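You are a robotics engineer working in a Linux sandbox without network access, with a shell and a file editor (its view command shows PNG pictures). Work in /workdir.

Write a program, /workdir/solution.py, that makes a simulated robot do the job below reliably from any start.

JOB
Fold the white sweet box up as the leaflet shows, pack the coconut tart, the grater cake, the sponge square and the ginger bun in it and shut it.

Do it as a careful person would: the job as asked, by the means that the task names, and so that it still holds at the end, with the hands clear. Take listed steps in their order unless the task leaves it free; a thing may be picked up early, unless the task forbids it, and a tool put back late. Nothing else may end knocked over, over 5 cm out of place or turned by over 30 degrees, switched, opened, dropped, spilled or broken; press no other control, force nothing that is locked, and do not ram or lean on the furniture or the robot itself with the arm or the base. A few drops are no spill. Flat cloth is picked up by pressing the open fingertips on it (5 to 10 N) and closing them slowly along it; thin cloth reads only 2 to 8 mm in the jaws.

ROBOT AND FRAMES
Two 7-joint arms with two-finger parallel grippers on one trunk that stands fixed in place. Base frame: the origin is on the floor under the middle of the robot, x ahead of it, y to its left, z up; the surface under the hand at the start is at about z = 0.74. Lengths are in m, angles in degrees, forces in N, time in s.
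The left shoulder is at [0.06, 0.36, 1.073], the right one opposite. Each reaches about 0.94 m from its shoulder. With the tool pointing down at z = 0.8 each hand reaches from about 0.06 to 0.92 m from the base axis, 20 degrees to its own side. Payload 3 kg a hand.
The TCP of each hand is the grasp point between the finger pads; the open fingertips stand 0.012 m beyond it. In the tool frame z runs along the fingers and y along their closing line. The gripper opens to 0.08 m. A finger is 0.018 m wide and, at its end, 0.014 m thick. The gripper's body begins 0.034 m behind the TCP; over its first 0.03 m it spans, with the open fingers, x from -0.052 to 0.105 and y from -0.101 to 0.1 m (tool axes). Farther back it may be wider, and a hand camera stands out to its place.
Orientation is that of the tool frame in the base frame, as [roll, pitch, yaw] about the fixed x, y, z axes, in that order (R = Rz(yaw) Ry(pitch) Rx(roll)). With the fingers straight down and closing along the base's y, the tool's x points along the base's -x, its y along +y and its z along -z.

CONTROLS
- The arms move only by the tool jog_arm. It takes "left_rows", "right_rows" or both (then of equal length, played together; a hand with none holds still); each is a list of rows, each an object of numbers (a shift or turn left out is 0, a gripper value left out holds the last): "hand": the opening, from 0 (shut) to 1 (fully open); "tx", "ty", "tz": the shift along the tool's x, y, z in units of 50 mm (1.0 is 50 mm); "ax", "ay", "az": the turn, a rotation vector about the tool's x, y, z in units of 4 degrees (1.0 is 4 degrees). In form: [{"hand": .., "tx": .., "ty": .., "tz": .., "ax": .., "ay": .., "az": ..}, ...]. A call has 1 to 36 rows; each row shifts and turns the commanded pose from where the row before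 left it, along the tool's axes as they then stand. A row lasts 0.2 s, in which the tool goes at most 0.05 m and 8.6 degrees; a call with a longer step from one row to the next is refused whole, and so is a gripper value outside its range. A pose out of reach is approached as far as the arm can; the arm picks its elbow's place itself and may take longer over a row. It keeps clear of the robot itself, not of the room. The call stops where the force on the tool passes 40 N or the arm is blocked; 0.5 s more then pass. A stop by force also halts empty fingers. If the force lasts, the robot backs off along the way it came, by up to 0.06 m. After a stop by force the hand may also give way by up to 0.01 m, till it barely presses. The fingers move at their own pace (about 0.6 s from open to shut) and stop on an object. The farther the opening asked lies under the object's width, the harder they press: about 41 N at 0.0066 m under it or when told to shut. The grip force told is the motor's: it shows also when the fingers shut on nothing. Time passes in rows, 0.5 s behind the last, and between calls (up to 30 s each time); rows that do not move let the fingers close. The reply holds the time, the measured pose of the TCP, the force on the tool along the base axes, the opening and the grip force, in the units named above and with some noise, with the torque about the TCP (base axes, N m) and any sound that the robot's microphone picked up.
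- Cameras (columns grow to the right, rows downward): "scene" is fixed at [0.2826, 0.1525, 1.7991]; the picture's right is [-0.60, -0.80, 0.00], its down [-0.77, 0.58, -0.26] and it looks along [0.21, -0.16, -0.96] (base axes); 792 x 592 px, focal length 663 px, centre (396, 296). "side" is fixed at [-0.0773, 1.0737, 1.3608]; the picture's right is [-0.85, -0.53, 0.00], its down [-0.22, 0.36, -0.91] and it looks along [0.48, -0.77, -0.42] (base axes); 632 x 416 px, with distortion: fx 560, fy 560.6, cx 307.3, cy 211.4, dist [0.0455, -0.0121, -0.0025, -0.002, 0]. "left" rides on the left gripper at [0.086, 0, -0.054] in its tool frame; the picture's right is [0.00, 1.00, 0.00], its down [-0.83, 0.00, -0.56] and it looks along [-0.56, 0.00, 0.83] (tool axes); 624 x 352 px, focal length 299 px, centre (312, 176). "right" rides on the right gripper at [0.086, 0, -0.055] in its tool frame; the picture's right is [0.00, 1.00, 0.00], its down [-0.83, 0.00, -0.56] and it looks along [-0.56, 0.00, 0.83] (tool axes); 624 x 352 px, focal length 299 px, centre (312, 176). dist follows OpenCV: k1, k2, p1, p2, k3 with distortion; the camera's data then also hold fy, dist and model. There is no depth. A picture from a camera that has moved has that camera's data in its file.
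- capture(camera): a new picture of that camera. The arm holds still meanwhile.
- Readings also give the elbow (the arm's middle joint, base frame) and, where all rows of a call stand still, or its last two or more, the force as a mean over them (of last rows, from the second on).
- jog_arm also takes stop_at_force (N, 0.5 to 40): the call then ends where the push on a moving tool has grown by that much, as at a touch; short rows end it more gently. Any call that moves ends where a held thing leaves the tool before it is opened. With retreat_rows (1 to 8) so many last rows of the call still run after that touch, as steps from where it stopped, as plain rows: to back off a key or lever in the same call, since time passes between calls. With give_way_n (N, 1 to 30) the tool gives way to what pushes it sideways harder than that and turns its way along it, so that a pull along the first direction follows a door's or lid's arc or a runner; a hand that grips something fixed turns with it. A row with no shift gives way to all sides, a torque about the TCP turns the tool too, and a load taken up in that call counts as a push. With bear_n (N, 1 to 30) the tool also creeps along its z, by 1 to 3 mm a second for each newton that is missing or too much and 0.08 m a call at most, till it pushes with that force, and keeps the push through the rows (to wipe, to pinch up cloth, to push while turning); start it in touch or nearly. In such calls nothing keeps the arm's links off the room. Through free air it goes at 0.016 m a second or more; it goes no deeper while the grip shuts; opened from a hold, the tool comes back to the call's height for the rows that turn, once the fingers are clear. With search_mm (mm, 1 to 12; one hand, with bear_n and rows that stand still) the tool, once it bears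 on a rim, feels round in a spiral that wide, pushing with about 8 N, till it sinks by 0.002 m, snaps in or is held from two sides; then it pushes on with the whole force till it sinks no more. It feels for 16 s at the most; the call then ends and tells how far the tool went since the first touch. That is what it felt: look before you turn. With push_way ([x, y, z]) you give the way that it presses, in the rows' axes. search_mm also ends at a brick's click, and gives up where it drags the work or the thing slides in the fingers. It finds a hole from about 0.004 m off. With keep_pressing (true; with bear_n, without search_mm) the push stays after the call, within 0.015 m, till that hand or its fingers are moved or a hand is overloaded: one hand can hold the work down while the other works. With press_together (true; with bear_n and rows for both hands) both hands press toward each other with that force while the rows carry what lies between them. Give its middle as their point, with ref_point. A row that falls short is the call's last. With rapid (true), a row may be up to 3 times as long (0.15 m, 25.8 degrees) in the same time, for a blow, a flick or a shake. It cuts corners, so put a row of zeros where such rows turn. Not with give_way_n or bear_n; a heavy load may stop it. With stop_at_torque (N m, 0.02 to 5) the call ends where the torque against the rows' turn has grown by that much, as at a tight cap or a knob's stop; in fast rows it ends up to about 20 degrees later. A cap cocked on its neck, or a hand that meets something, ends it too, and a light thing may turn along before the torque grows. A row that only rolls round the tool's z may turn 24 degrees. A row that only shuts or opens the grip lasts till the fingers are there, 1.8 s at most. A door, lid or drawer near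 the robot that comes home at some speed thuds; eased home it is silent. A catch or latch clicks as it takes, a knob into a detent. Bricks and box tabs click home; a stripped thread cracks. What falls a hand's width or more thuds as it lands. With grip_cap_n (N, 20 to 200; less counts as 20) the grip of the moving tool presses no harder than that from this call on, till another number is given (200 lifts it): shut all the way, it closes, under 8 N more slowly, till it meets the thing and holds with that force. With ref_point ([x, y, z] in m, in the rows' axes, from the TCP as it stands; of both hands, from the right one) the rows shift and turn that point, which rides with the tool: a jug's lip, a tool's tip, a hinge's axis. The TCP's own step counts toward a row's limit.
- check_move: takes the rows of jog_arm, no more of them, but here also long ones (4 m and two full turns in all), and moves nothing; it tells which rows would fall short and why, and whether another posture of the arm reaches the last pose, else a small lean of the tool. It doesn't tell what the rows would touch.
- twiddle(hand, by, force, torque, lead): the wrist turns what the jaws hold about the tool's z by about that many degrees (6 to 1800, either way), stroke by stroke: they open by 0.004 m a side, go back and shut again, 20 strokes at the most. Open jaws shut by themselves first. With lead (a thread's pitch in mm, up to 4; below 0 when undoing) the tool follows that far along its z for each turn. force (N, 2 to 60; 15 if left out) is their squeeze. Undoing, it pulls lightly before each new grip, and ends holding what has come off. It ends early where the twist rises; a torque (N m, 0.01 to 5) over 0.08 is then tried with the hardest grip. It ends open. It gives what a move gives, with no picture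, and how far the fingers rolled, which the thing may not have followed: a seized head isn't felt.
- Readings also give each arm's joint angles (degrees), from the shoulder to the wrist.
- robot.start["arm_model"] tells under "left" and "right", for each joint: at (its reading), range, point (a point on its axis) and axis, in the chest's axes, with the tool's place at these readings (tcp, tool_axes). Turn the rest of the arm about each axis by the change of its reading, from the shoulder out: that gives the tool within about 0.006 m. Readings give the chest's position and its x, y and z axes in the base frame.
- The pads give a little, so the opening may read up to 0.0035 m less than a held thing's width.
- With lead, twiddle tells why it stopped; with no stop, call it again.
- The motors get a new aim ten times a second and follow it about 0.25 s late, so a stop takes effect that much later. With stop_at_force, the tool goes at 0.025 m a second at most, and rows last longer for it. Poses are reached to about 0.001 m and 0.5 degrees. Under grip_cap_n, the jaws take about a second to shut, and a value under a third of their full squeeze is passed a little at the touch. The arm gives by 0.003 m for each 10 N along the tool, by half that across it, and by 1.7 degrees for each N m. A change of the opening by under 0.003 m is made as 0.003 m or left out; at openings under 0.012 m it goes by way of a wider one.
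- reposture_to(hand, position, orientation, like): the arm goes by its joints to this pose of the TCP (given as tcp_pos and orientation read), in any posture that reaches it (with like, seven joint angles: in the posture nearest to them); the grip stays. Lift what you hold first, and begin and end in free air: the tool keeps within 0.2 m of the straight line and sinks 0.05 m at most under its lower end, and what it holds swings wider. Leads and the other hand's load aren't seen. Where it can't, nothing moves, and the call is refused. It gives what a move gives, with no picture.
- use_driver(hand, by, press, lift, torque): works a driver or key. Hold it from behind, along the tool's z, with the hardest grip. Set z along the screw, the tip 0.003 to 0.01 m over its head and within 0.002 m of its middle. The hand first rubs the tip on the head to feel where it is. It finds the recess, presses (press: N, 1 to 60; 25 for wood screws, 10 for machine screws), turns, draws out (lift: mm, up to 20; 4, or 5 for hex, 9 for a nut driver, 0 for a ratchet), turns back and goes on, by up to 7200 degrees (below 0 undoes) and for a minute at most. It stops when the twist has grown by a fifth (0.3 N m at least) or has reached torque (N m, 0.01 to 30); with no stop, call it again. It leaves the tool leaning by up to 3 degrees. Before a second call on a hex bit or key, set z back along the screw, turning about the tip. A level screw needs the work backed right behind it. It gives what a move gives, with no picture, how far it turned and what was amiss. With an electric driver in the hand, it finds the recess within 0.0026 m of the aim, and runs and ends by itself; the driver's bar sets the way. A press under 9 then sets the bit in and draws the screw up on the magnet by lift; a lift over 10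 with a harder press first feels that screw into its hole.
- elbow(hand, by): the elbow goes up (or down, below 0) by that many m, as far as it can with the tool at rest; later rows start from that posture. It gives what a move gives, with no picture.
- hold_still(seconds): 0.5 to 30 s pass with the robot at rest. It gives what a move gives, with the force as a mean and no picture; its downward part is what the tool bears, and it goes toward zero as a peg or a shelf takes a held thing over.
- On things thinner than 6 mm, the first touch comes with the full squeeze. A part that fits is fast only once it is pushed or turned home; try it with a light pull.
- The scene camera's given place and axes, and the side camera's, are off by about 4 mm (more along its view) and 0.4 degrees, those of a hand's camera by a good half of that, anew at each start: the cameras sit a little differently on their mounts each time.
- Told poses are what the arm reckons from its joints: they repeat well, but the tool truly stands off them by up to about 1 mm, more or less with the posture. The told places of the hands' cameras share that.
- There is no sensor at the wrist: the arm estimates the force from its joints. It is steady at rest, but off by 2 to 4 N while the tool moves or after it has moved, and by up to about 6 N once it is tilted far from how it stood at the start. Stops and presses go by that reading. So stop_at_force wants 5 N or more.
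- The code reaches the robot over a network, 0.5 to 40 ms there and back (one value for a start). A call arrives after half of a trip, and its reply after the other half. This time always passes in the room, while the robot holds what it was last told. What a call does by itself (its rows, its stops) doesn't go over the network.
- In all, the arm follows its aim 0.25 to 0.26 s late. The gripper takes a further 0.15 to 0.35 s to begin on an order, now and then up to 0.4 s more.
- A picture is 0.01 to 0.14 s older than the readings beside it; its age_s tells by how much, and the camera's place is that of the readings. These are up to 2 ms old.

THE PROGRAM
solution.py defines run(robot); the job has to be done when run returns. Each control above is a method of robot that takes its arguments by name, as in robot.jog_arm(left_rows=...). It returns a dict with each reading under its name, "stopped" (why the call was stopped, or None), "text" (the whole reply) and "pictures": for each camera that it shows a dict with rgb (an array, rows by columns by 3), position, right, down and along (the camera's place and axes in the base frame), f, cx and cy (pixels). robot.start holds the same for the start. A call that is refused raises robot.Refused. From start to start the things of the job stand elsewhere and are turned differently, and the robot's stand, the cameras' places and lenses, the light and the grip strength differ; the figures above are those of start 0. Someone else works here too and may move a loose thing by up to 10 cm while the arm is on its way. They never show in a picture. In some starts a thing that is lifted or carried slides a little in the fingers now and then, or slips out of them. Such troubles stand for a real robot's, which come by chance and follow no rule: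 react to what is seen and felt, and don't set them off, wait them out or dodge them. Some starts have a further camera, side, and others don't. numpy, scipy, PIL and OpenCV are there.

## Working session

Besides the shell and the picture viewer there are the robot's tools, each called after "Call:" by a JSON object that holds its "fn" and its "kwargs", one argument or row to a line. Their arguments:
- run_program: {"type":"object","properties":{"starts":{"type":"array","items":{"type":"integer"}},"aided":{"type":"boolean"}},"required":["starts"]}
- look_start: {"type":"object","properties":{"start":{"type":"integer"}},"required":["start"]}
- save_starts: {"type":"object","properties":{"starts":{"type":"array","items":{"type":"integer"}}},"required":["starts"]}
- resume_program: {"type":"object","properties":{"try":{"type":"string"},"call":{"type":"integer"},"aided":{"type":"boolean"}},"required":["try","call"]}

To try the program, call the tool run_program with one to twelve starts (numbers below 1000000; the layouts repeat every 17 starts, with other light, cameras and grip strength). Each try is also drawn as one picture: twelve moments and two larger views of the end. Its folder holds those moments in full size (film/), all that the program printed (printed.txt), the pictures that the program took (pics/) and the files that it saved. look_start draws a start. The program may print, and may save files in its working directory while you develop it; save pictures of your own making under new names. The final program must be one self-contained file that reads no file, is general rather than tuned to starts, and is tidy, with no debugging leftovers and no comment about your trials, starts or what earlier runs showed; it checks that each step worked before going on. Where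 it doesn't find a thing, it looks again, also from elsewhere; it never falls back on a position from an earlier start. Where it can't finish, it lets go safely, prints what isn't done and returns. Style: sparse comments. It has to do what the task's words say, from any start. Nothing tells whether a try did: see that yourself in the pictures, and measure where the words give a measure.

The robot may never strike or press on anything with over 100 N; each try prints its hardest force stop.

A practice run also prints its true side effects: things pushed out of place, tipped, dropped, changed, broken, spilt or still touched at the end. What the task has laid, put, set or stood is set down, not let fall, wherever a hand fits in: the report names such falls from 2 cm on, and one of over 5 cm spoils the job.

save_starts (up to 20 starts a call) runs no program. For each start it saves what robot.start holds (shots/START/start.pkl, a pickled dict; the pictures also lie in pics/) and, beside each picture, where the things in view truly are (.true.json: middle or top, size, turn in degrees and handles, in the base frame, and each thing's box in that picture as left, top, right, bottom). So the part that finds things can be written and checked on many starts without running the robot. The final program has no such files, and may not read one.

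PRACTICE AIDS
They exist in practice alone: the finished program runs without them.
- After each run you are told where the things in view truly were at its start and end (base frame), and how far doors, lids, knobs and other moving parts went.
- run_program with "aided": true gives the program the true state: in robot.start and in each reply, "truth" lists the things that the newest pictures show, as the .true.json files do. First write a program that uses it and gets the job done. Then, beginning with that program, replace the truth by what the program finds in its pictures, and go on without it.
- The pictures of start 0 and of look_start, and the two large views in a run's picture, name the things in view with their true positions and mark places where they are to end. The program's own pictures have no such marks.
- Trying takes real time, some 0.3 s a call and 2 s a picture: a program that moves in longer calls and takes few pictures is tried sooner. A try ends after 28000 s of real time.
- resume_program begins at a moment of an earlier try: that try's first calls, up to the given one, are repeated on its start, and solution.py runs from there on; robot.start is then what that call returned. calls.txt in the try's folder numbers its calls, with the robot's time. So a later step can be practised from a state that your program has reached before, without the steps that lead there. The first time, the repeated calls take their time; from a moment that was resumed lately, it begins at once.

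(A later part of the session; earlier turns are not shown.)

Call:
{"fn": "run_program", "kwargs": {
  "starts": [20010,30023,40002,20015,30028,20025,20013,20009,20014,20018,20020,20021],
  "aided": true
}}

```text
start 20010: the program ran to its end; ended at 1372 s after 954 calls; force stops 0; side effects: sweet grater cake broken; grater cake was let fall 3 cm into its place; picture: runs/176_start20010/film.png
truly, at the start (base frame, m): white sweet box middle [0.382, 0.224, 0.741], turned -16.0 degrees; coconut tart middle [0.568, -0.017, 0.762], turned -162.0 degrees; white sweet box inside top [0.383, 0.226, 0.743], turned -16.0 degrees; grater cake middle [0.593, -0.095, 0.762], turned -158.0 degrees; sponge square middle [0.619, -0.173, 0.762], turned -167.0 degrees; ginger bun middle [0.644, -0.251, 0.762], turned -162.0 degrees; leaflet middle [0.752, 0.352, 0.873], turned -87.0 degrees; white sweet box right back ear middle [0.514, 0.302, 0.741], turned to 0.0 degrees (shut 90.0, open 0.0); white sweet box right side middle [0.485, 0.195, 0.741], turned to 0.0 degrees (shut 90.0, open 0.0); cooling board middle [0.606, -0.134, 0.746], turned -162.0 degrees; white sweet box right lid wing middle [0.534, 0.41, 0.741], turned to 0.0 degrees (shut 90.0, open 0.0); white sweet box right front ear middle [0.454, 0.087, 0.741], turned to -0.0 degrees (shut 90.0, open 0.0); white sweet box back wall middle [0.412, 0.331, 0.741], turned to -0.0 degrees (shut 90.0, open 0.0); white sweet box lid middle [0.441, 0.433, 0.741], turned to 0.0 degrees (shut 90.0, open 0.0); white sweet box front wall middle [0.352, 0.117, 0.741], turned to -0.0 degrees (shut 90.0, open 0.0); white sweet box wall top middle [0.345, 0.09, 0.741], turned to -0.0 degrees (shut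 90.0, open 0.0)
truly, at the end (base frame, m): white sweet box middle [0.497, 0.154, 0.741], turned 20.0 degrees; coconut tart middle [0.517, 0.199, 0.753], turned -98.0 degrees; white sweet box inside top [0.497, 0.156, 0.743], turned 20.0 degrees; grater cake middle [0.355, 0.072, 0.75], turned 157.0 degrees; sponge square middle [0.619, -0.173, 0.762], turned -167.0 degrees; ginger bun middle [0.644, -0.251, 0.762], turned -162.0 degrees; white sweet box lid flap middle [0.436, 0.323, 0.925], turned to 100.4 degrees (shut 90.0, open 0.0); white sweet box right lid wing middle [0.529, 0.322, 0.858], turned to 60.1 degrees (shut 90.0, open 0.0); white sweet box lid middle [0.443, 0.305, 0.847], turned to 19.4 degrees (shut 90.0, open 0.0)
truly, parts that move: white sweet box right back ear turns from 90 (shut) to 0 (open) degrees: 0 at the start, -32.2 to 154.8 on the way, 88.4 at the end; white sweet box right side turns from 90 (shut) to 0 (open) degrees: 0 at the start, 0 to 149.5 on the way, 89.2 at the end; white sweet box right lid wing turns from 90 (shut) to 0 (open) degrees: 0 at the start, 0 to 121.2 on the way, 60.1 at the end; white sweet box right front ear turns from 90 (shut) to 0 (open) degrees: -0 at the start, -31.7 to 111 on the way, 89.6 at the end; white sweet box back wall turns from 90 (shut) to 0 (open) degrees: -0 at the start, -1 to 43.6 on the way, 42.9 at the end; white sweet box lid turns from 90 (shut) to 0 (open) degrees: 0 at the start, -3.2 to 43 on the way, 19.4 at the end; white sweet box front wall turns from 90 (shut) to 0 (open) degrees: -0 at the start, -0.1 to 90.5 on the way, 89.4 at the end; white sweet box wall top turns from 90 (shut) to 0 (open) degrees: -0 at the start, -0.1 to 100 on the way, 90.1 at the end
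While packing the grater cake: the grater cake is not between the jaws
While packing the grater cake: the grater cake is not between the jaws
While packing the grater cake: the grater cake is not between the jaws
While packing the grater cake: the grater cake is not between the jaws
Not done: packing the grater cake; packing the sponge square; packing the ginger bun; tucking the wings in; shutting the lid

start 30023: the program ran to its end; ended at 1145 s after 790 calls; force stops 0; side effects: none; picture: runs/176_start30023/film.png
truly, at the start (base frame, m): white sweet box middle [0.382, 0.224, 0.741], turned -16.0 degrees; coconut tart middle [0.568, -0.017, 0.762], turned -162.0 degrees; white sweet box inside top [0.383, 0.226, 0.743], turned -16.0 degrees; grater cake middle [0.593, -0.095, 0.762], turned -158.0 degrees; sponge square middle [0.619, -0.173, 0.762], turned -167.0 degrees; ginger bun middle [0.644, -0.251, 0.762], turned -162.0 degrees; leaflet middle [0.752, 0.352, 0.873], turned -87.0 degrees; cooling board middle [0.606, -0.134, 0.746], turned -162.0 degrees; white sweet box right back ear middle [0.514, 0.302, 0.741], turned to 0.0 degrees (shut 90.0, open 0.0); white sweet box right side middle [0.485, 0.195, 0.741], turned to 0.0 degrees (shut 90.0, open 0.0); white sweet box right lid wing middle [0.534, 0.41, 0.741], turned to 0.0 degrees (shut 90.0, open 0.0); white sweet box back wall middle [0.412, 0.331, 0.741], turned to -0.0 degrees (shut 90.0, open 0.0); white sweet box lid middle [0.441, 0.433, 0.741], turned to 0.0 degrees (shut 90.0, open 0.0); white sweet box right front ear middle [0.454, 0.087, 0.741], turned to -0.0 degrees (shut 90.0, open 0.0); white sweet box front wall middle [0.352, 0.117, 0.741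], turned to -0.0 degrees (shut 90.0, open 0.0); white sweet box lid flap middle [0.468, 0.531, 0.741], turned to 0.0 degrees (shut 90.0, open 0.0)
truly, at the end (base frame, m): white sweet box middle [0.496, 0.117, 0.741], turned 8.0 degrees; coconut tart middle [0.525, 0.158, 0.753], turned -109.0 degrees; white sweet box inside top [0.496, 0.119, 0.743], turned 8.0 degrees; grater cake middle [0.458, 0.148, 0.753], turned -37.0 degrees; sponge square middle [0.537, 0.087, 0.753], turned -37.0 degrees; ginger bun middle [0.467, 0.078, 0.753], turned -109.0 degrees
truly, parts that move: white sweet box right back ear turns from 90 (shut) to 0 (open) degrees: 0 at the start, -33.3 to 154.3 on the way, 90 at the end; white sweet box right side turns from 90 (shut) to 0 (open) degrees: 0 at the start, 0 to 149.7 on the way, 89.3 at the end; white sweet box right lid wing turns from 90 (shut) to 0 (open) degrees: 0 at the start, 0 to 121.1 on the way, 87.8 at the end; white sweet box back wall turns from 90 (shut) to 0 (open) degrees: -0 at the start, -1 to 90.5 on the way, 90.5 at the end; white sweet box lid turns from 90 (shut) to 0 (open) degrees: 0 at the start, -3.9 to 91.1 on the way, 91.1 at the end; white sweet box right front ear turns from 90 (shut) to 0 (open) degrees: -0 at the start, -32.8 to 115.1 on the way, 89.6 at the end; white sweet box front wall turns from 90 (shut) to 0 (open) degrees: -0 at the start, -0.1 to 90.5 on the way, 89.4 at the end; white sweet box lid flap turns from 90 (shut) to 0 (open) degrees: 0 at the start, -13.2 to 172 on the way, 99.8 at the end
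Done.

start 40002: the program ran to its end; ended at 1146 s after 795 calls; force stops 0; side effects: none; picture: runs/176_start40002/film.png
truly, at the start (base frame, m): white sweet box middle [0.382, 0.224, 0.741], turned -16.0 degrees; coconut tart middle [0.568, -0.017, 0.762], turned -162.0 degrees; white sweet box inside top [0.383, 0.226, 0.743], turned -16.0 degrees; grater cake middle [0.593, -0.095, 0.762], turned -158.0 degrees; sponge square middle [0.619, -0.173, 0.762], turned -167.0 degrees; ginger bun middle [0.644, -0.251, 0.762], turned -162.0 degrees; leaflet middle [0.752, 0.352, 0.873], turned -87.0 degrees; white sweet box right back ear middle [0.514, 0.302, 0.741], turned to 0.0 degrees (shut 90.0, open 0.0); white sweet box right lid wing middle [0.534, 0.41, 0.741], turned to 0.0 degrees (shut 90.0, open 0.0); white sweet box right side middle [0.485, 0.195, 0.741], turned to 0.0 degrees (shut 90.0, open 0.0); white sweet box back wall middle [0.412, 0.331, 0.741], turned to -0.0 degrees (shut 90.0, open 0.0); white sweet box lid middle [0.441, 0.433, 0.741], turned to 0.0 degrees (shut 90.0, open 0.0); white sweet box lid flap middle [0.468, 0.531, 0.741], turned to 0.0 degrees (shut 90.0, open 0.0); cooling board middle [0.606, -0.134, 0.746], turned -162.0 degrees; white sweet box right front ear middle [0.454, 0.087, 0.741], turned to -0.0 degrees (shut 90.0, open 0.0); white sweet box left back ear middle [0.31, 0.359, 0.741], turned to 0.0 degrees (shut 90.0, open 0.0)
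truly, at the end (base frame, m): white sweet box middle [0.497, 0.118, 0.741], turned 8.0 degrees; coconut tart middle [0.527, 0.159, 0.753], turned -110.0 degrees; white sweet box inside top [0.497, 0.12, 0.743], turned 8.0 degrees; grater cake middle [0.459, 0.15, 0.753], turned -37.0 degrees; sponge square middle [0.537, 0.089, 0.753], turned -37.0 degrees; ginger bun middle [0.467, 0.08, 0.753], turned -109.0 degrees
truly, parts that move: white sweet box right back ear turns from 90 (shut) to 0 (open) degrees: 0 at the start, -34.6 to 154.6 on the way, 90 at the end; white sweet box right lid wing turns from 90 (shut) to 0 (open) degrees: 0 at the start, 0 to 121.2 on the way, 87.8 at the end; white sweet box right side turns from 90 (shut) to 0 (open) degrees: 0 at the start, 0 to 150.1 on the way, 89.3 at the end; white sweet box back wall turns from 90 (shut) to 0 (open) degrees: -0 at the start, -1.2 to 90.5 on the way, 90.5 at the end; white sweet box lid turns from 90 (shut) to 0 (open) degrees: 0 at the start, -3.2 to 90.9 on the way, 90.9 at the end; white sweet box lid flap turns from 90 (shut) to 0 (open) degrees: 0 at the start, -13.6 to 172 on the way, 100.1 at the end; white sweet box right front ear turns from 90 (shut) to 0 (open) degrees: -0 at the start, -34.2 to 117.7 on the way, 89.6 at the end; white sweet box left back ear turns from 90 (shut) to 0 (open) degrees: 0 at the start, -30.9 to 154.8 on the way, 90 at the end
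Done.

start 20015: the program ran to its end; ended at 1023 s after 734 calls; force stops 0; side effects: none; picture: runs/176_start20015/film.png
truly, at the start (base frame, m): white sweet box middle [0.603, 0.341, 0.741], turned 6.0 degrees; coconut tart middle [0.766, 0.051, 0.762], turned 108.0 degrees; white sweet box inside top [0.603, 0.343, 0.743], turned 6.0 degrees; grater cake middle [0.688, 0.026, 0.762], turned 112.0 degrees; sponge square middle [0.61, 0.0, 0.762], turned 103.0 degrees; ginger bun middle [0.532, -0.026, 0.762], turned 108.0 degrees; white sweet box left back ear middle [0.487, 0.441, 0.741], turned to 0.0 degrees (shut 90.0, open 0.0); white sweet box left side middle [0.498, 0.33, 0.741], turned to 0.0 degrees (shut 90.0, open 0.0); white sweet box back wall middle [0.592, 0.452, 0.741], turned to -0.0 degrees (shut 90.0, open 0.0); white sweet box left lid wing middle [0.485, 0.551, 0.741], turned to 0.0 degrees (shut 90.0, open 0.0); white sweet box lid middle [0.581, 0.557, 0.741], turned to 0.0 degrees (shut 90.0, open 0.0); white sweet box left front ear middle [0.509, 0.219, 0.741], turned to -0.0 degrees (shut 90.0, open 0.0); white sweet box right back ear middle [0.697, 0.462, 0.741], turned to 0.0 degrees (shut 90.0, open 0.0); white sweet box front wall middle [0.615, 0.231, 0.741], turned to -0.0 degrees (shut 90.0, open 0.0); white sweet box right side middle [0.709, 0.352, 0.741], turned to 0.0 degrees (shut 90.0, open 0.0); white sweet box wall top middle [0.618, 0.203, 0.741], turned to -0.0 degrees (shut 90.0, open 0.0)
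truly, at the end (base frame, m): white sweet box middle [0.562, 0.15, 0.741], turned 20.0 degrees; coconut tart middle [0.582, 0.195, 0.753], turned 173.0 degrees; white sweet box inside top [0.561, 0.151, 0.743], turned 20.0 degrees; grater cake middle [0.52, 0.17, 0.753], turned -115.0 degrees; sponge square middle [0.609, 0.129, 0.753], turned -115.0 degrees; ginger bun middle [0.54, 0.106, 0.753], turned 173.0 degrees
truly, parts that move: white sweet box left back ear turns from 90 (shut) to 0 (open) degrees: 0 at the start, -32.7 to 154.9 on the way, 90 at the end; white sweet box left side turns from 90 (shut) to 0 (open) degrees: 0 at the start, 0 to 149.5 on the way, 89.3 at the end; white sweet box back wall turns from 90 (shut) to 0 (open) degrees: -0 at the start, -1 to 90.5 on the way, 90.5 at the end; white sweet box left lid wing turns from 90 (shut) to 0 (open) degrees: 0 at the start, 0 to 120.7 on the way, 87.8 at the end; white sweet box lid turns from 90 (shut) to 0 (open) degrees: 0 at the start, -4.7 to 91 on the way, 91 at the end; white sweet box left front ear turns from 90 (shut) to 0 (open) degrees: -0 at the start, -32.2 to 115 on the way, 89.6 at the end; white sweet box right back ear turns from 90 (shut) to 0 (open) degrees: 0 at the start, -28.9 to 154.3 on the way, 90 at the end; white sweet box front wall turns from 90 (shut) to 0 (open) degrees: -0 at the start, -0.1 to 90.5 on the way, 89.5 at the end
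Done.

start 30028: the program ran to its end; ended at 1109 s after 810 calls; force stops 0; side effects: none; picture: runs/176_start30028/film.png
truly, at the start (base frame, m): white sweet box middle [0.603, 0.341, 0.741], turned 6.0 degrees; coconut tart middle [0.766, 0.051, 0.762], turned 108.0 degrees; white sweet box inside top [0.603, 0.343, 0.743], turned 6.0 degrees; grater cake middle [0.688, 0.025, 0.762], turned 112.0 degrees; sponge square middle [0.61, 0.0, 0.762], turned 103.0 degrees; ginger bun middle [0.532, -0.026, 0.762], turned 108.0 degrees; white sweet box left side middle [0.498, 0.33, 0.741], turned to 0.0 degrees (shut 90.0, open 0.0); white sweet box back wall middle [0.592, 0.452, 0.741], turned to -0.0 degrees (shut 90.0, open 0.0); white sweet box left back ear middle [0.487, 0.441, 0.741], turned to 0.0 degrees (shut 90.0, open 0.0); cooling board middle [0.649, 0.013, 0.746], turned 108.0 degrees; white sweet box front wall middle [0.615, 0.231, 0.741], turned to -0.0 degrees (shut 90.0, open 0.0); white sweet box left front ear middle [0.509, 0.218, 0.741], turned to -0.0 degrees (shut 90.0, open 0.0); white sweet box right side middle [0.709, 0.352, 0.741], turned to 0.0 degrees (shut 90.0, open 0.0); white sweet box right back ear middle [0.697, 0.462, 0.741], turned to 0.0 degrees (shut 90.0, open 0.0); white sweet box wall top middle [0.618, 0.203, 0.741], turned to -0.0 degrees (shut 90.0, open 0.0); white sweet box lid middle [0.581, 0.557, 0.741], turned to 0.0 degrees (shut 90.0, open 0.0)
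truly, at the end (base frame, m): white sweet box middle [0.56, 0.151, 0.741], turned 20.0 degrees; coconut tart middle [0.58, 0.197, 0.753], turned -122.0 degrees; white sweet box inside top [0.559, 0.153, 0.743], turned 20.0 degrees; grater cake middle [0.516, 0.172, 0.753], turned 65.0 degrees; sponge square middle [0.607, 0.13, 0.753], turned -115.0 degrees; ginger bun middle [0.538, 0.106, 0.753], turned 173.0 degrees
truly, parts that move: white sweet box left side turns from 90 (shut) to 0 (open) degrees: 0 at the start, -0.1 to 149.9 on the way, 89.3 at the end; white sweet box back wall turns from 90 (shut) to 0 (open) degrees: -0 at the start, -1.1 to 90.5 on the way, 90.5 at the end; white sweet box left back ear turns from 90 (shut) to 0 (open) degrees: 0 at the start, -34.2 to 154.7 on the way, 90 at the end; white sweet box front wall turns from 90 (shut) to 0 (open) degrees: -0 at the start, -0.1 to 90.5 on the way, 89.5 at the end; white sweet box left front ear turns from 90 (shut) to 0 (open) degrees: -0 at the start, -33.7 to 113.6 on the way, 89.6 at the end; white sweet box right side turns from 90 (shut) to 0 (open) degrees: 0 at the start, 0 to 149.2 on the way, 89.3 at the end; white sweet box right back ear turns from 90 (shut) to 0 (open) degrees: 0 at the start, -31 to 154.4 on the way, 90 at the end; white sweet box wall top turns from 90 (shut) to 0 (open) degrees: -0 at the start, -0.1 to 98.6 on the way, 81.2 at the end
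Done.

start 20025: the program ran to its end; ended at 1173 s after 845 calls; force stops 0; side effects: none; picture: runs/176_start20025/film.png
truly, at the start (base frame, m): white sweet box middle [0.609, 0.234, 0.741], turned -19.0 degrees; coconut tart middle [0.732, -0.286, 0.762], turned -14.0 degrees; white sweet box inside top [0.61, 0.236, 0.743], turned -19.0 degrees; grater cake middle [0.752, -0.207, 0.762], turned -10.0 degrees; sponge square middle [0.772, -0.127, 0.762], turned -19.0 degrees; ginger bun middle [0.792, -0.048, 0.762], turned -14.0 degrees; white sweet box left side middle [0.509, 0.269, 0.741], turned to 0.0 degrees (shut 90.0, open 0.0); white sweet box left back ear middle [0.546, 0.373, 0.741], turned to 0.0 degrees (shut 90.0, open 0.0); white sweet box left front ear middle [0.472, 0.163, 0.741], turned to -0.0 degrees (shut 90.0, open 0.0); white sweet box back wall middle [0.646, 0.339, 0.741], turned to -0.0 degrees (shut 90.0, open 0.0); cooling board middle [0.762, -0.167, 0.746], turned -14.0 degrees; white sweet box front wall middle [0.572, 0.129, 0.741], turned to -0.0 degrees (shut 90.0, open 0.0); white sweet box wall top middle [0.563, 0.103, 0.741], turned to -0.0 degrees (shut 90.0, open 0.0); white sweet box left lid wing middle [0.591, 0.474, 0.741], turned to 0.0 degrees (shut 90.0, open 0.0); white sweet box right side middle [0.709, 0.199, 0.741], turned to 0.0 degrees (shut 90.0, open 0.0); white sweet box inner wall middle [0.554, 0.077, 0.741], turned to 0.0 degrees (shut 90.0, open 0.0)
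truly, at the end (base frame, m): white sweet box middle [0.593, 0.115, 0.741], turned 9.0 degrees; coconut tart middle [0.621, 0.155, 0.753], turned 39.0 degrees; white sweet box inside top [0.592, 0.116, 0.743], turned 9.0 degrees; grater cake middle [0.557, 0.144, 0.753], turned -126.0 degrees; sponge square middle [0.633, 0.086, 0.753], turned 144.0 degrees; ginger bun middle [0.565, 0.075, 0.753], turned -137.0 degrees
truly, parts that move: white sweet box left side turns from 90 (shut) to 0 (open) degrees: 0 at the start, -0.1 to 149.6 on the way, 89.3 at the end; white sweet box left back ear turns from 90 (shut) to 0 (open) degrees: 0 at the start, -33.1 to 154.9 on the way, 90 at the end; white sweet box left front ear turns from 90 (shut) to 0 (open) degrees: -0 at the start, -32.6 to 115.5 on the way, 89.6 at the end; white sweet box back wall turns from 90 (shut) to 0 (open) degrees: -0 at the start, -1.1 to 90.5 on the way, 90.5 at the end; white sweet box front wall turns from 90 (shut) to 0 (open) degrees: -0 at the start, -0.2 to 90.5 on the way, 89.4 at the end; white sweet box wall top turns from 90 (shut) to 0 (open) degrees: -0 at the start, -0.1 to 97.9 on the way, 83.3 at the end; white sweet box left lid wing turns from 90 (shut) to 0 (open) degrees: 0 at the start, 0 to 121.2 on the way, 87.8 at the end; white sweet box right side turns from 90 (shut) to 0 (open) degrees: 0 at the start, 0 to 148.5 on the way, 89.3 at the end
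While packing the grater cake: the grater cake is not between the jaws
Done.

start 20013: the program ran to its end; ended at 1034 s after 760 calls; force stops 0; side effects: none; picture: runs/176_start20013/film.png
truly, at the start (base frame, m): white sweet box middle [0.65, 0.253, 0.741], turned 14.0 degrees; coconut tart middle [0.616, -0.118, 0.762], turned 177.0 degrees; white sweet box inside top [0.65, 0.254, 0.743], turned 14.0 degrees; grater cake middle [0.612, -0.2, 0.762], turned -179.0 degrees; sponge square middle [0.607, -0.282, 0.762], turned 172.0 degrees; ginger bun middle [0.602, -0.364, 0.762], turned 177.0 degrees; white sweet box front wall middle [0.677, 0.144, 0.741], turned to -0.0 degrees (shut 90.0, open 0.0); white sweet box wall top middle [0.683, 0.117, 0.741], turned to -0.0 degrees (shut 90.0, open 0.0); white sweet box inner wall middle [0.69, 0.091, 0.741], turned to 0.0 degrees (shut 90.0, open 0.0); white sweet box left front ear middle [0.574, 0.118, 0.741], turned to -0.0 degrees (shut 90.0, open 0.0); white sweet box left side middle [0.547, 0.227, 0.741], turned to 0.0 degrees (shut 90.0, open 0.0); white sweet box right front ear middle [0.78, 0.168, 0.741], turned to -0.0 degrees (shut 90.0, open 0.0); white sweet box right side middle [0.754, 0.278, 0.741], turned to 0.0 degrees (shut 90.0, open 0.0); leaflet middle [0.918, 0.064, 0.873], turned -99.0 degrees; cooling board middle [0.609, -0.241, 0.746], turned 177.0 degrees; white sweet box back wall middle [0.624, 0.361, 0.741], turned to -0.0 degrees (shut 90.0, open 0.0)
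truly, at the end (base frame, m): white sweet box middle [0.562, 0.117, 0.741], turned 21.0 degrees; coconut tart middle [0.581, 0.165, 0.753], turned -118.0 degrees; white sweet box inside top [0.561, 0.118, 0.743], turned 21.0 degrees; grater cake middle [0.516, 0.141, 0.753], turned -25.0 degrees; sponge square middle [0.607, 0.098, 0.753], turned -25.0 degrees; ginger bun middle [0.543, 0.073, 0.753], turned -163.0 degrees
truly, parts that move: white sweet box front wall turns from 90 (shut) to 0 (open) degrees: -0 at the start, -0.1 to 91.5 on the way, 89.4 at the end; white sweet box wall top turns from 90 (shut) to 0 (open) degrees: -0 at the start, -0.1 to 102 on the way, 83.3 at the end; white sweet box inner wall turns from 90 (shut) to 0 (open) degrees: 0 at the start, -4.5 to 109.6 on the way, 95.8 at the end; white sweet box left front ear turns from 90 (shut) to 0 (open) degrees: -0 at the start, -30.1 to 118.7 on the way, 89.6 at the end; white sweet box left side turns from 90 (shut) to 0 (open) degrees: 0 at the start, -0.1 to 149 on the way, 89.4 at the end; white sweet box right front ear turns from 90 (shut) to 0 (open) degrees: -0 at the start, -28.3 to 118.7 on the way, 89.6 at the end; white sweet box right side turns from 90 (shut) to 0 (open) degrees: 0 at the start, -0.1 to 148.6 on the way, 89.4 at the end; white sweet box back wall turns from 90 (shut) to 0 (open) degrees: -0 at the start, -0.7 to 90.5 on the way, 90.5 at the end
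Done.

start 20009: the program ran to its end; ended at 998 s after 751 calls; force stops 0; side effects: none; picture: runs/176_start20009/film.png
truly, at the start (base frame, m): white sweet box middle [0.533, 0.144, 0.741], turned 5.0 degrees; coconut tart middle [0.629, -0.336, 0.762], turned 9.0 degrees; white sweet box inside top [0.533, 0.145, 0.743], turned 5.0 degrees; grater cake middle [0.616, -0.255, 0.762], turned 13.0 degrees; sponge square middle [0.604, -0.174, 0.762], turned 4.0 degrees; ginger bun middle [0.591, -0.093, 0.762], turned 9.0 degrees; white sweet box right side middle [0.639, 0.152, 0.741], turned to 0.0 degrees (shut 90.0, open 0.0); white sweet box right front ear middle [0.648, 0.04, 0.741], turned to -0.0 degrees (shut 90.0, open 0.0); white sweet box right back ear middle [0.63, 0.262, 0.741], turned to 0.0 degrees (shut 90.0, open 0.0); leaflet middle [0.911, 0.132, 0.873], turned -81.0 degrees; white sweet box front wall middle [0.542, 0.033, 0.741], turned to -0.0 degrees (shut 90.0, open 0.0); white sweet box back wall middle [0.525, 0.254, 0.741], turned to -0.0 degrees (shut 90.0, open 0.0); white sweet box wall top middle [0.544, 0.005, 0.741], turned to -0.0 degrees (shut 90.0, open 0.0); white sweet box inner wall middle [0.547, -0.023, 0.741], turned to 0.0 degrees (shut 90.0, open 0.0); white sweet box right lid wing middle [0.612, 0.371, 0.741], turned to 0.0 degrees (shut 90.0, open 0.0); white sweet box left side middle [0.428, 0.135, 0.741], turned to -0.0 degrees (shut 90.0, open 0.0)
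truly, at the end (base frame, m): white sweet box middle [0.563, 0.114, 0.741], turned 20.0 degrees; coconut tart middle [0.584, 0.16, 0.753], turned 30.0 degrees; white sweet box inside top [0.563, 0.115, 0.743], turned 20.0 degrees; grater cake middle [0.521, 0.136, 0.753], turned 155.0 degrees; sponge square middle [0.609, 0.094, 0.753], turned 155.0 degrees; ginger bun middle [0.544, 0.07, 0.753], turned 74.0 degrees
truly, parts that move: white sweet box right side turns from 90 (shut) to 0 (open) degrees: 0 at the start, 0 to 148.7 on the way, 89.4 at the end; white sweet box right front ear turns from 90 (shut) to 0 (open) degrees: -0 at the start, -28.5 to 116.1 on the way, 89.6 at the end; white sweet box right back ear turns from 90 (shut) to 0 (open) degrees: 0 at the start, -29.1 to 155.2 on the way, 90 at the end; white sweet box front wall turns from 90 (shut) to 0 (open) degrees: -0 at the start, -0.8 to 90.9 on the way, 89.5 at the end; white sweet box back wall turns from 90 (shut) to 0 (open) degrees: -0 at the start, -1 to 90.5 on the way, 90.5 at the end; white sweet box wall top turns from 90 (shut) to 0 (open) degrees: -0 at the start, -0.1 to 98.1 on the way, 80.6 at the end; white sweet box inner wall turns from 90 (shut) to 0 (open) degrees: 0 at the start, -2.3 to 110.5 on the way, 98.5 at the end; white sweet box right lid wing turns from 90 (shut) to 0 (open) degrees: 0 at the start, 0 to 121.1 on the way, 87.8 at the end
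Done.

start 20014: the program ran to its end; ended at 1017 s after 731 calls; force stops 0; side effects: none; picture: runs/176_start20014/film.png
truly, at the start (base frame, m): white sweet box middle [0.615, 0.233, 0.741], turned -31.0 degrees; coconut tart middle [0.789, -0.263, 0.762], turned 23.0 degrees; white sweet box inside top [0.616, 0.235, 0.743], turned -31.0 degrees; grater cake middle [0.757, -0.187, 0.762], turned 27.0 degrees; sponge square middle [0.725, -0.112, 0.762], turned 18.0 degrees; ginger bun middle [0.693, -0.036, 0.762], turned 23.0 degrees; white sweet box left side middle [0.524, 0.288, 0.741], turned to 0.0 degrees (shut 90.0, open 0.0); white sweet box left back ear middle [0.581, 0.383, 0.741], turned to 0.0 degrees (shut 90.0, open 0.0); white sweet box back wall middle [0.672, 0.329, 0.741], turned to -0.0 degrees (shut 90.0, open 0.0); cooling board middle [0.741, -0.149, 0.746], turned 23.0 degrees; white sweet box left lid wing middle [0.646, 0.472, 0.741], turned to 0.0 degrees (shut 90.0, open 0.0); white sweet box right back ear middle [0.763, 0.274, 0.741], turned to 0.0 degrees (shut 90.0, open 0.0); white sweet box right side middle [0.706, 0.179, 0.741], turned to 0.0 degrees (shut 90.0, open 0.0); white sweet box lid middle [0.727, 0.42, 0.741], turned to 0.0 degrees (shut 90.0, open 0.0); white sweet box left front ear middle [0.466, 0.191, 0.741], turned to -0.0 degrees (shut 90.0, open 0.0); white sweet box front wall middle [0.558, 0.138, 0.741], turned to -0.0 degrees (shut 90.0, open 0.0)
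truly, at the end (base frame, m): white sweet box middle [0.561, 0.117, 0.741], turned 20.0 degrees; coconut tart middle [0.58, 0.162, 0.753], turned 88.0 degrees; white sweet box inside top [0.56, 0.119, 0.743], turned 20.0 degrees; grater cake middle [0.517, 0.14, 0.753], turned 155.0 degrees; sponge square middle [0.606, 0.097, 0.753], turned 66.0 degrees; ginger bun middle [0.541, 0.073, 0.753], turned 88.0 degrees
truly, parts that move: white sweet box left side turns from 90 (shut) to 0 (open) degrees: 0 at the start, -0.1 to 149.9 on the way, 89.3 at the end; white sweet box left back ear turns from 90 (shut) to 0 (open) degrees: 0 at the start, -34.1 to 154.6 on the way, 90 at the end; white sweet box back wall turns from 90 (shut) to 0 (open) degrees: -0 at the start, -0.8 to 90.5 on the way, 90.5 at the end; white sweet box left lid wing turns from 90 (shut) to 0 (open) degrees: 0 at the start, 0 to 121.2 on the way, 87.8 at the end; white sweet box right back ear turns from 90 (shut) to 0 (open) degrees: 0 at the start, -29.5 to 154.8 on the way, 90 at the end; white sweet box right side turns from 90 (shut) to 0 (open) degrees: 0 at the start, 0 to 148.8 on the way, 89.3 at the end; white sweet box lid turns from 90 (shut) to 0 (open) degrees: 0 at the start, -5 to 90.9 on the way, 90.9 at the end; white sweet box left front ear turns from 90 (shut) to 0 (open) degrees: -0 at the start, -33.6 to 116.2 on the way, 89.6 at the end
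Done.

start 20018: the program ran to its end; ended at 982 s after 740 calls; force stops 0; side effects: none; picture: runs/176_start20018/film.png
truly, at the start (base frame, m): white sweet box middle [0.636, 0.156, 0.741], turned 10.0 degrees; coconut tart middle [0.817, -0.267, 0.762], turned 109.0 degrees; white sweet box inside top [0.636, 0.158, 0.743], turned 10.0 degrees; grater cake middle [0.74, -0.294, 0.762], turned 113.0 degrees; sponge square middle [0.662, -0.321, 0.762], turned 104.0 degrees; ginger bun middle [0.585, -0.348, 0.762], turned 109.0 degrees; white sweet box left side middle [0.532, 0.138, 0.741], turned to 0.0 degrees (shut 90.0, open 0.0); white sweet box left front ear middle [0.551, 0.027, 0.741], turned to -0.0 degrees (shut 90.0, open 0.0); white sweet box front wall middle [0.656, 0.047, 0.741], turned to -0.0 degrees (shut 90.0, open 0.0); white sweet box wall top middle [0.66, 0.019, 0.741], turned to -0.0 degrees (shut 90.0, open 0.0); white sweet box inner wall middle [0.665, -0.008, 0.741], turned to 0.0 degrees (shut 90.0, open 0.0); white sweet box left back ear middle [0.512, 0.247, 0.741], turned to 0.0 degrees (shut 90.0, open 0.0); white sweet box back wall middle [0.617, 0.266, 0.741], turned to -0.0 degrees (shut 90.0, open 0.0); white sweet box right side middle [0.741, 0.175, 0.741], turned to 0.0 degrees (shut 90.0, open 0.0); white sweet box right front ear middle [0.76, 0.064, 0.741], turned to -0.0 degrees (shut 90.0, open 0.0); white sweet box right back ear middle [0.721, 0.284, 0.741], turned to 0.0 degrees (shut 90.0, open 0.0)
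truly, at the end (base frame, m): white sweet box middle [0.564, 0.11, 0.741], turned 19.0 degrees; coconut tart middle [0.585, 0.156, 0.753], turned 174.0 degrees; white sweet box inside top [0.564, 0.112, 0.743], turned 19.0 degrees; grater cake middle [0.523, 0.131, 0.753], turned -115.0 degrees; sponge square middle [0.611, 0.088, 0.753], turned -116.0 degrees; ginger bun middle [0.545, 0.064, 0.753], turned 174.0 degrees
truly, parts that move: white sweet box left side turns from 90 (shut) to 0 (open) degrees: 0 at the start, 0 to 149.5 on the way, 89.2 at the end; white sweet box left front ear turns from 90 (shut) to 0 (open) degrees: -0 at the start, -32.1 to 109.4 on the way, 89.6 at the end; white sweet box front wall turns from 90 (shut) to 0 (open) degrees: -0 at the start, -0.1 to 90.1 on the way, 89.4 at the end; white sweet box wall top turns from 90 (shut) to 0 (open) degrees: -0 at the start, -0.1 to 97.6 on the way, 84.2 at the end; white sweet box inner wall turns from 90 (shut) to 0 (open) degrees: 0 at the start, -3.3 to 100.6 on the way, 94.9 at the end; white sweet box left back ear turns from 90 (shut) to 0 (open) degrees: 0 at the start, -32.6 to 154.1 on the way, 90 at the end; white sweet box back wall turns from 90 (shut) to 0 (open) degrees: -0 at the start, -1.1 to 90.5 on the way, 90.5 at the end; white sweet box right side turns from 90 (shut) to 0 (open) degrees: 0 at the start, 0 to 148.7 on the way, 89.2 at the end
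Done.

start 20020: the program ran to its end; ended at 1032 s after 756 calls; force stops 0; side effects: none; picture: runs/176_start20020/film.png
truly, at the start (base frame, m): white sweet box middle [0.574, 0.115, 0.741], turned 11.0 degrees; coconut tart middle [0.527, -0.385, 0.762], turned -12.0 degrees; white sweet box inside top [0.573, 0.116, 0.743], turned 11.0 degrees; grater cake middle [0.544, -0.305, 0.762], turned -8.0 degrees; sponge square middle [0.562, -0.225, 0.762], turned -17.0 degrees; ginger bun middle [0.579, -0.145, 0.762], turned -12.0 degrees; white sweet box left side middle [0.469, 0.094, 0.741], turned to 0.0 degrees (shut 90.0, open 0.0); white sweet box left front ear middle [0.491, -0.016, 0.741], turned to -0.0 degrees (shut 90.0, open 0.0); cooling board middle [0.553, -0.265, 0.746], turned -12.0 degrees; white sweet box front wall middle [0.595, 0.006, 0.741], turned to -0.0 degrees (shut 90.0, open 0.0); white sweet box wall top middle [0.6, -0.022, 0.741], turned to -0.0 degrees (shut 90.0, open 0.0); white sweet box left back ear middle [0.448, 0.203, 0.741], turned to 0.0 degrees (shut 90.0, open 0.0); white sweet box inner wall middle [0.606, -0.049, 0.741], turned to 0.0 degrees (shut 90.0, open 0.0); white sweet box back wall middle [0.552, 0.224, 0.741], turned to -0.0 degrees (shut 90.0, open 0.0); white sweet box right side middle [0.678, 0.135, 0.741], turned to 0.0 degrees (shut 90.0, open 0.0); white sweet box right front ear middle [0.699, 0.025, 0.741], turned to -0.0 degrees (shut 90.0, open 0.0)
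truly, at the end (base frame, m): white sweet box middle [0.561, 0.117, 0.741], turned 21.0 degrees; coconut tart middle [0.58, 0.164, 0.753], turned 8.0 degrees; white sweet box inside top [0.561, 0.119, 0.743], turned 21.0 degrees; grater cake middle [0.515, 0.14, 0.753], turned 156.0 degrees; sponge square middle [0.605, 0.098, 0.753], turned 156.0 degrees; ginger bun middle [0.541, 0.073, 0.753], turned 54.0 degrees
truly, parts that move: white sweet box left side turns from 90 (shut) to 0 (open) degrees: 0 at the start, -0.1 to 149.7 on the way, 89.3 at the end; white sweet box left front ear turns from 90 (shut) to 0 (open) degrees: -0 at the start, -32.8 to 114.9 on the way, 89.6 at the end; white sweet box front wall turns from 90 (shut) to 0 (open) degrees: -0 at the start, -0.1 to 90.3 on the way, 89.5 at the end; white sweet box wall top turns from 90 (shut) to 0 (open) degrees: -0 at the start, -0.1 to 98.3 on the way, 81.9 at the end; white sweet box left back ear turns from 90 (shut) to 0 (open) degrees: 0 at the start, -33.3 to 154.4 on the way, 90 at the end; white sweet box inner wall turns from 90 (shut) to 0 (open) degrees: 0 at the start, -2.1 to 108.1 on the way, 97.2 at the end; white sweet box back wall turns from 90 (shut) to 0 (open) degrees: -0 at the start, -1.2 to 90.5 on the way, 90.5 at the end; white sweet box right side turns from 90 (shut) to 0 (open) degrees: 0 at the start, 0 to 149.8 on the way, 89.3 at the end
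Done.

start 20021: the program ran to its end; ended at 986 s after 743 calls; force stops 0; side effects: none; picture: runs/176_start20021/film.png
truly, at the start (base frame, m): white sweet box middle [0.57, 0.195, 0.741], turned 19.0 degrees; coconut tart middle [0.632, -0.202, 0.762], turned 55.0 degrees; white sweet box inside top [0.569, 0.197, 0.743], turned 19.0 degrees; grater cake middle [0.565, -0.155, 0.762], turned 59.0 degrees; sponge square middle [0.498, -0.108, 0.762], turned 50.0 degrees; ginger bun middle [0.43, -0.061, 0.762], turned 55.0 degrees; cooling board middle [0.531, -0.131, 0.746], turned 55.0 degrees; white sweet box inner wall middle [0.625, 0.038, 0.741], turned to 0.0 degrees (shut 90.0, open 0.0); white sweet box back wall middle [0.533, 0.3, 0.741], turned to -0.0 degrees (shut 90.0, open 0.0); white sweet box right back ear middle [0.633, 0.335, 0.741], turned to 0.0 degrees (shut 90.0, open 0.0); white sweet box wall top middle [0.616, 0.064, 0.741], turned to -0.0 degrees (shut 90.0, open 0.0); white sweet box left front ear middle [0.507, 0.054, 0.741], turned to -0.0 degrees (shut 90.0, open 0.0); white sweet box left back ear middle [0.433, 0.265, 0.741], turned to 0.0 degrees (shut 90.0, open 0.0); white sweet box lid middle [0.498, 0.4, 0.741], turned to 0.0 degrees (shut 90.0, open 0.0); white sweet box right side middle [0.67, 0.23, 0.741], turned to 0.0 degrees (shut 90.0, open 0.0); white sweet box front wall middle [0.607, 0.09, 0.741], turned to -0.0 degrees (shut 90.0, open 0.0)
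truly, at the end (base frame, m): white sweet box middle [0.54, 0.181, 0.741], turned 18.0 degrees; coconut tart middle [0.562, 0.226, 0.753], turned 28.0 degrees; white sweet box inside top [0.539, 0.182, 0.743], turned 18.0 degrees; grater cake middle [0.494, 0.206, 0.753], turned 153.0 degrees; sponge square middle [0.582, 0.161, 0.753], turned -117.0 degrees; ginger bun middle [0.516, 0.139, 0.753], turned 118.0 degrees
truly, parts that move: white sweet box inner wall turns from 90 (shut) to 0 (open) degrees: 0 at the start, -4.1 to 111.8 on the way, 97.7 at the end; white sweet box back wall turns from 90 (shut) to 0 (open) degrees: -0 at the start, -0.6 to 90.5 on the way, 90.5 at the end; white sweet box right back ear turns from 90 (shut) to 0 (open) degrees: 0 at the start, -32.5 to 154.5 on the way, 90 at the end; white sweet box wall top turns from 90 (shut) to 0 (open) degrees: -0 at the start, -0.1 to 100 on the way, 81.4 at the end; white sweet box left front ear turns from 90 (shut) to 0 (open) degrees: -0 at the start, -34.2 to 111.7 on the way, 89.6 at the end; white sweet box left back ear turns from 90 (shut) to 0 (open) degrees: 0 at the start, -34.7 to 154.7 on the way, 90 at the end; white sweet box lid turns from 90 (shut) to 0 (open) degrees: 0 at the start, -6.7 to 90.9 on the way, 90.9 at the end; white sweet box right side turns from 90 (shut) to 0 (open) degrees: 0 at the start, -0.1 to 149.6 on the way, 89.3 at the end
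Done.
```

```bash
cd /workdir; grep -n "take\|keep\|seat\|lie\|TROUBLE\|plan\|righted\|squeeze" runs/176_start20010/log.txt | cut -c1-220 | head -120; tail -5 runs/176_start20010/printed.txt; ls runs/176_start20010 | head -50
```

```text
2:3 plan l 0 room 60
3:4 plan r 0 room 60
4:7 plan l (-80, 0) room 60
5:12 plan l (0, 20) room 60
6:17 plan l (80, 0) room 60
7:22 plan r (-80, 0) room 52
8:28 plan r (0, 0) room 60
9:34 plan r (80, 0) room 60
16:39 plan r (-45, -45, 225, 35, 180) room 30
19:46 plan l 0 room 38
25:77 plan l (180, 110) room 39
33:99 plan l (1, 180) room 15
38:112 plan r (-104, -45, 225, 25, 180) room 41
41:119 plan l 0 room 46
47:141 plan r (0, 110) room 49
55:159 plan r (-1, 0) room 41
60:172 plan r (0, -174, -90, 5, 180) room 21
64:179 plan l 0 room 32
69:197 plan l 90 room 33
74:217 plan l (90, 86) room 54
80:232 plan l (90, 86) room 17
87:254 plan r (-1, 0) room 60
92:273 plan l (0, 126, 90, 18, 180) room 39
96:281 plan r (-90, 86) room 46
102:297 plan r (90, 86) room 38
107:312 plan r 0 room 39
125:396 plan r 0 room 53
144:429 plan r (0, 0) room 60
149:442 plan r (0, 0) room 26
153:449 plan l 0 room 43
161:472 plan l (0, 35) room 29
168:491 plan l (0, 0) room 29
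174:515 plan l 0 room 43
180:534 plan r 0 room 38
183:540 plan l 0 room 46
188:555 plan r (0, 0) room 38
195:569 plan r (np.float64(-19.881237532562835), 0, 45) room 54
199:580 take 55 55.4 0.06666666666666667
200:585 take 48.6 48.7 0.8666666666666667
201:588 keep 48.7 0.6666666666666666
203:595 keep 48.7 0.9666666666666668
205:599 seat coconut tart 16 1 (array([-0.6,  0.3,  4.5]), 0)
206:603 keep 48.7 0.7333333333333334
207:604 seat coconut tart 0 (array([-0.3,  0.1,  4.5]), 0)
213:612 plan r (np.float64(2.38722561921945), 0, 135) room 54
217:623 take 50 49.7 0.03333333333333333
218:628 take 43.8 43.7 0.03333333333333333
219:633 take 40 40.099999999999994 1.5333333333333332
220:636 keep 40.099999999999994 1.3333333333333333
221:642 keep 40.599999999999994 3.733333333333333
223:646 seat grater cake 18 7 (array([ 0.6, -0.4, 10.5]), 0)
224:650 keep 40.800000000000004 2.966666666666667
225:651 seat grater cake 7 (array([-0.5, -0.1, 12. ]), 0)
230:659 plan r (np.float64(-44.91714397838395), 0, 135) room 51
234:670 take 50 50.4 0.06666666666666667
235:675 take 43.8 43.2 0.06666666666666667
236:686 take 40 40.300000000000004 0.5
237:695 keep 40.300000000000004 0.4444444444444444
238:701 keep 41.0 3.0
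240:705 seat grater cake 20 1 (array([-0.4, -0.4,  6.7]), 0)
242:710 keep 40.099999999999994 0.06666666666666667
243:715 TROUBLE the grater cake is not between the jaws
245:723 plan l (-40, 0) room 45
246:726 plan r (50, 0) room 60
255:736 plan l (-60, 0) room 60
256:739 plan l (0, 0) room 60
257:741 plan r (70, 0) room 60
258:  lie grater cake [458.6 114.5   3.   26.1  47.2] 408 [394, 408, 0]
259:747 lie ('grater cake', array([-50.2, -24.2,  25.9]), 47, array([ 2.6,  0.5, -6.1]), 46)
260:747 plan r 0 room 47
261:755 take 50 51.6 4.733333333333333
262:760 take 43.8 45.8 6.366666666666667
263:763 keep 45.8 6.633333333333334
264:765 righted r[-152.  -25.   19.] e[ 0.5  0.3 -0.2] w45.8/6 RB=88 RS?=89 RW?=60 RF=90 BW=43 LID?=20 FW=89 WT=90 FL?=100 LW=60 LB=88 LS=89 IW=89 LF=90 box[-0.9 -1.3  1. ] -0 t0
270:773 plan l (-60, 0) room 42
271:776 plan l (0, 0) room 60
272:778 plan r (70, 0) room 60
274:  lie grater cake [360.9  77.4   0.  342.2   2.9] 987 [987, 0, 0]
275:784 lie ('grater cake', array([-153.9,  -25. ,   11.1]), 3, array([0.9, 0.4, 1.1]), 0)
277:784 plan r (np.float64(-41.31677523769134), 0, 135) room 51
281:795 take 50 49.9 0.03333333333333333
282:800 take 43.8 43.9 0.03333333333333333
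283:805 take 40 40.099999999999994 0.7333333333333334
284:808 keep 40.099999999999994 0.7333333333333334
285:814 keep 39.800000000000004 0.03333333333333333
286:819 TROUBLE the grater cake is not between the jaws
288:823 plan l (-40, 0) room 44
289:825 plan r (50, 0) room 60
298:835 plan l (-60, 0) room 42
299:838 plan l (0, 0) room 60
300:840 plan r (70, 0) room 60
302:  lie grater cake [360.8  77.9   0.   67.8   4.8] 994 [994, 0, 0]
303:846 lie ('grater cake', array([-154. ,  -24.7,   11.8]), 5, array([-0.2,  0.9,  1.8]), 0)
305:846 plan r (np.float64(-43.803607095299185), 0, 135) room 51
309:857 take 50 49.9 0.0
310:862 take 43.8 43.9 0.06666666666666667
311:873 take 40 40.099999999999994 0.3111111111111111
312:882 keep 39.800000000000004 0.5111111111111111
313:888 keep 39.800000000000004 0.13333333333333333
314:893 TROUBLE the grater cake is not between the jaws
316:897 plan l (-40, 0) room 45
317:899 plan r (50, 0) room 60
326:909 plan l (-60, 0) room 43
327:912 plan l (0, 0) room 60
328:914 plan r (70, 0) room 60
330:  lie grater cake [361.6  77.5   0.   64.3   3.2] 988 [988, 0, 0]
331:920 lie ('grater cake', array([-154. ,  -25.9,   11.2]), 3, array([1.6, 0.5, 1.2]), 0)
333:920 plan r (np.float64(41.403444132177526), 0, 135) room 51
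337:931 take 50 49.9 0.03333333333333333
338:937 take 43.8 44.2 0.6
339:940 keep 44.2 0.8333333333333334
340:946 keep 43.9 0.06666666666666667
341:951 TROUBLE the grater cake is not between the jaws
While packing the grater cake: the grater cake is not between the jaws
While packing the grater cake: the grater cake is not between the jaws
While packing the grater cake: the grater cake is not between the jaws
While packing the grater cake: the grater cake is not between the jaws
Not done: packing the grater cake; packing the sponge square; packing the ginger bun; tucking the wings in; shutting the lid
calls.txt
film
film.png
log.txt
look102.pkl
look112.pkl
look116.pkl
look122.pkl
look141.pkl
look145.pkl
look159.pkl
look162.pkl
look172.pkl
look176.pkl
look182.pkl
look197.pkl
look203.pkl
look217.pkl
look220.pkl
look232.pkl
look240.pkl
look252.pkl
look263.pkl
look273.pkl
look278.pkl
look285.pkl
look297.pkl
look300.pkl
look312.pkl
look315.pkl
look343.pkl
look371.pkl
look396.pkl
look399.pkl
look43.pkl
look432.pkl
look442.pkl
look445.pkl
look453.pkl
look472.pkl
look476.pkl
look49.pkl
look491.pkl
look500.pkl
look515.pkl
look519.pkl
look531.pkl
look537.pkl
look543.pkl
look553.pkl
```

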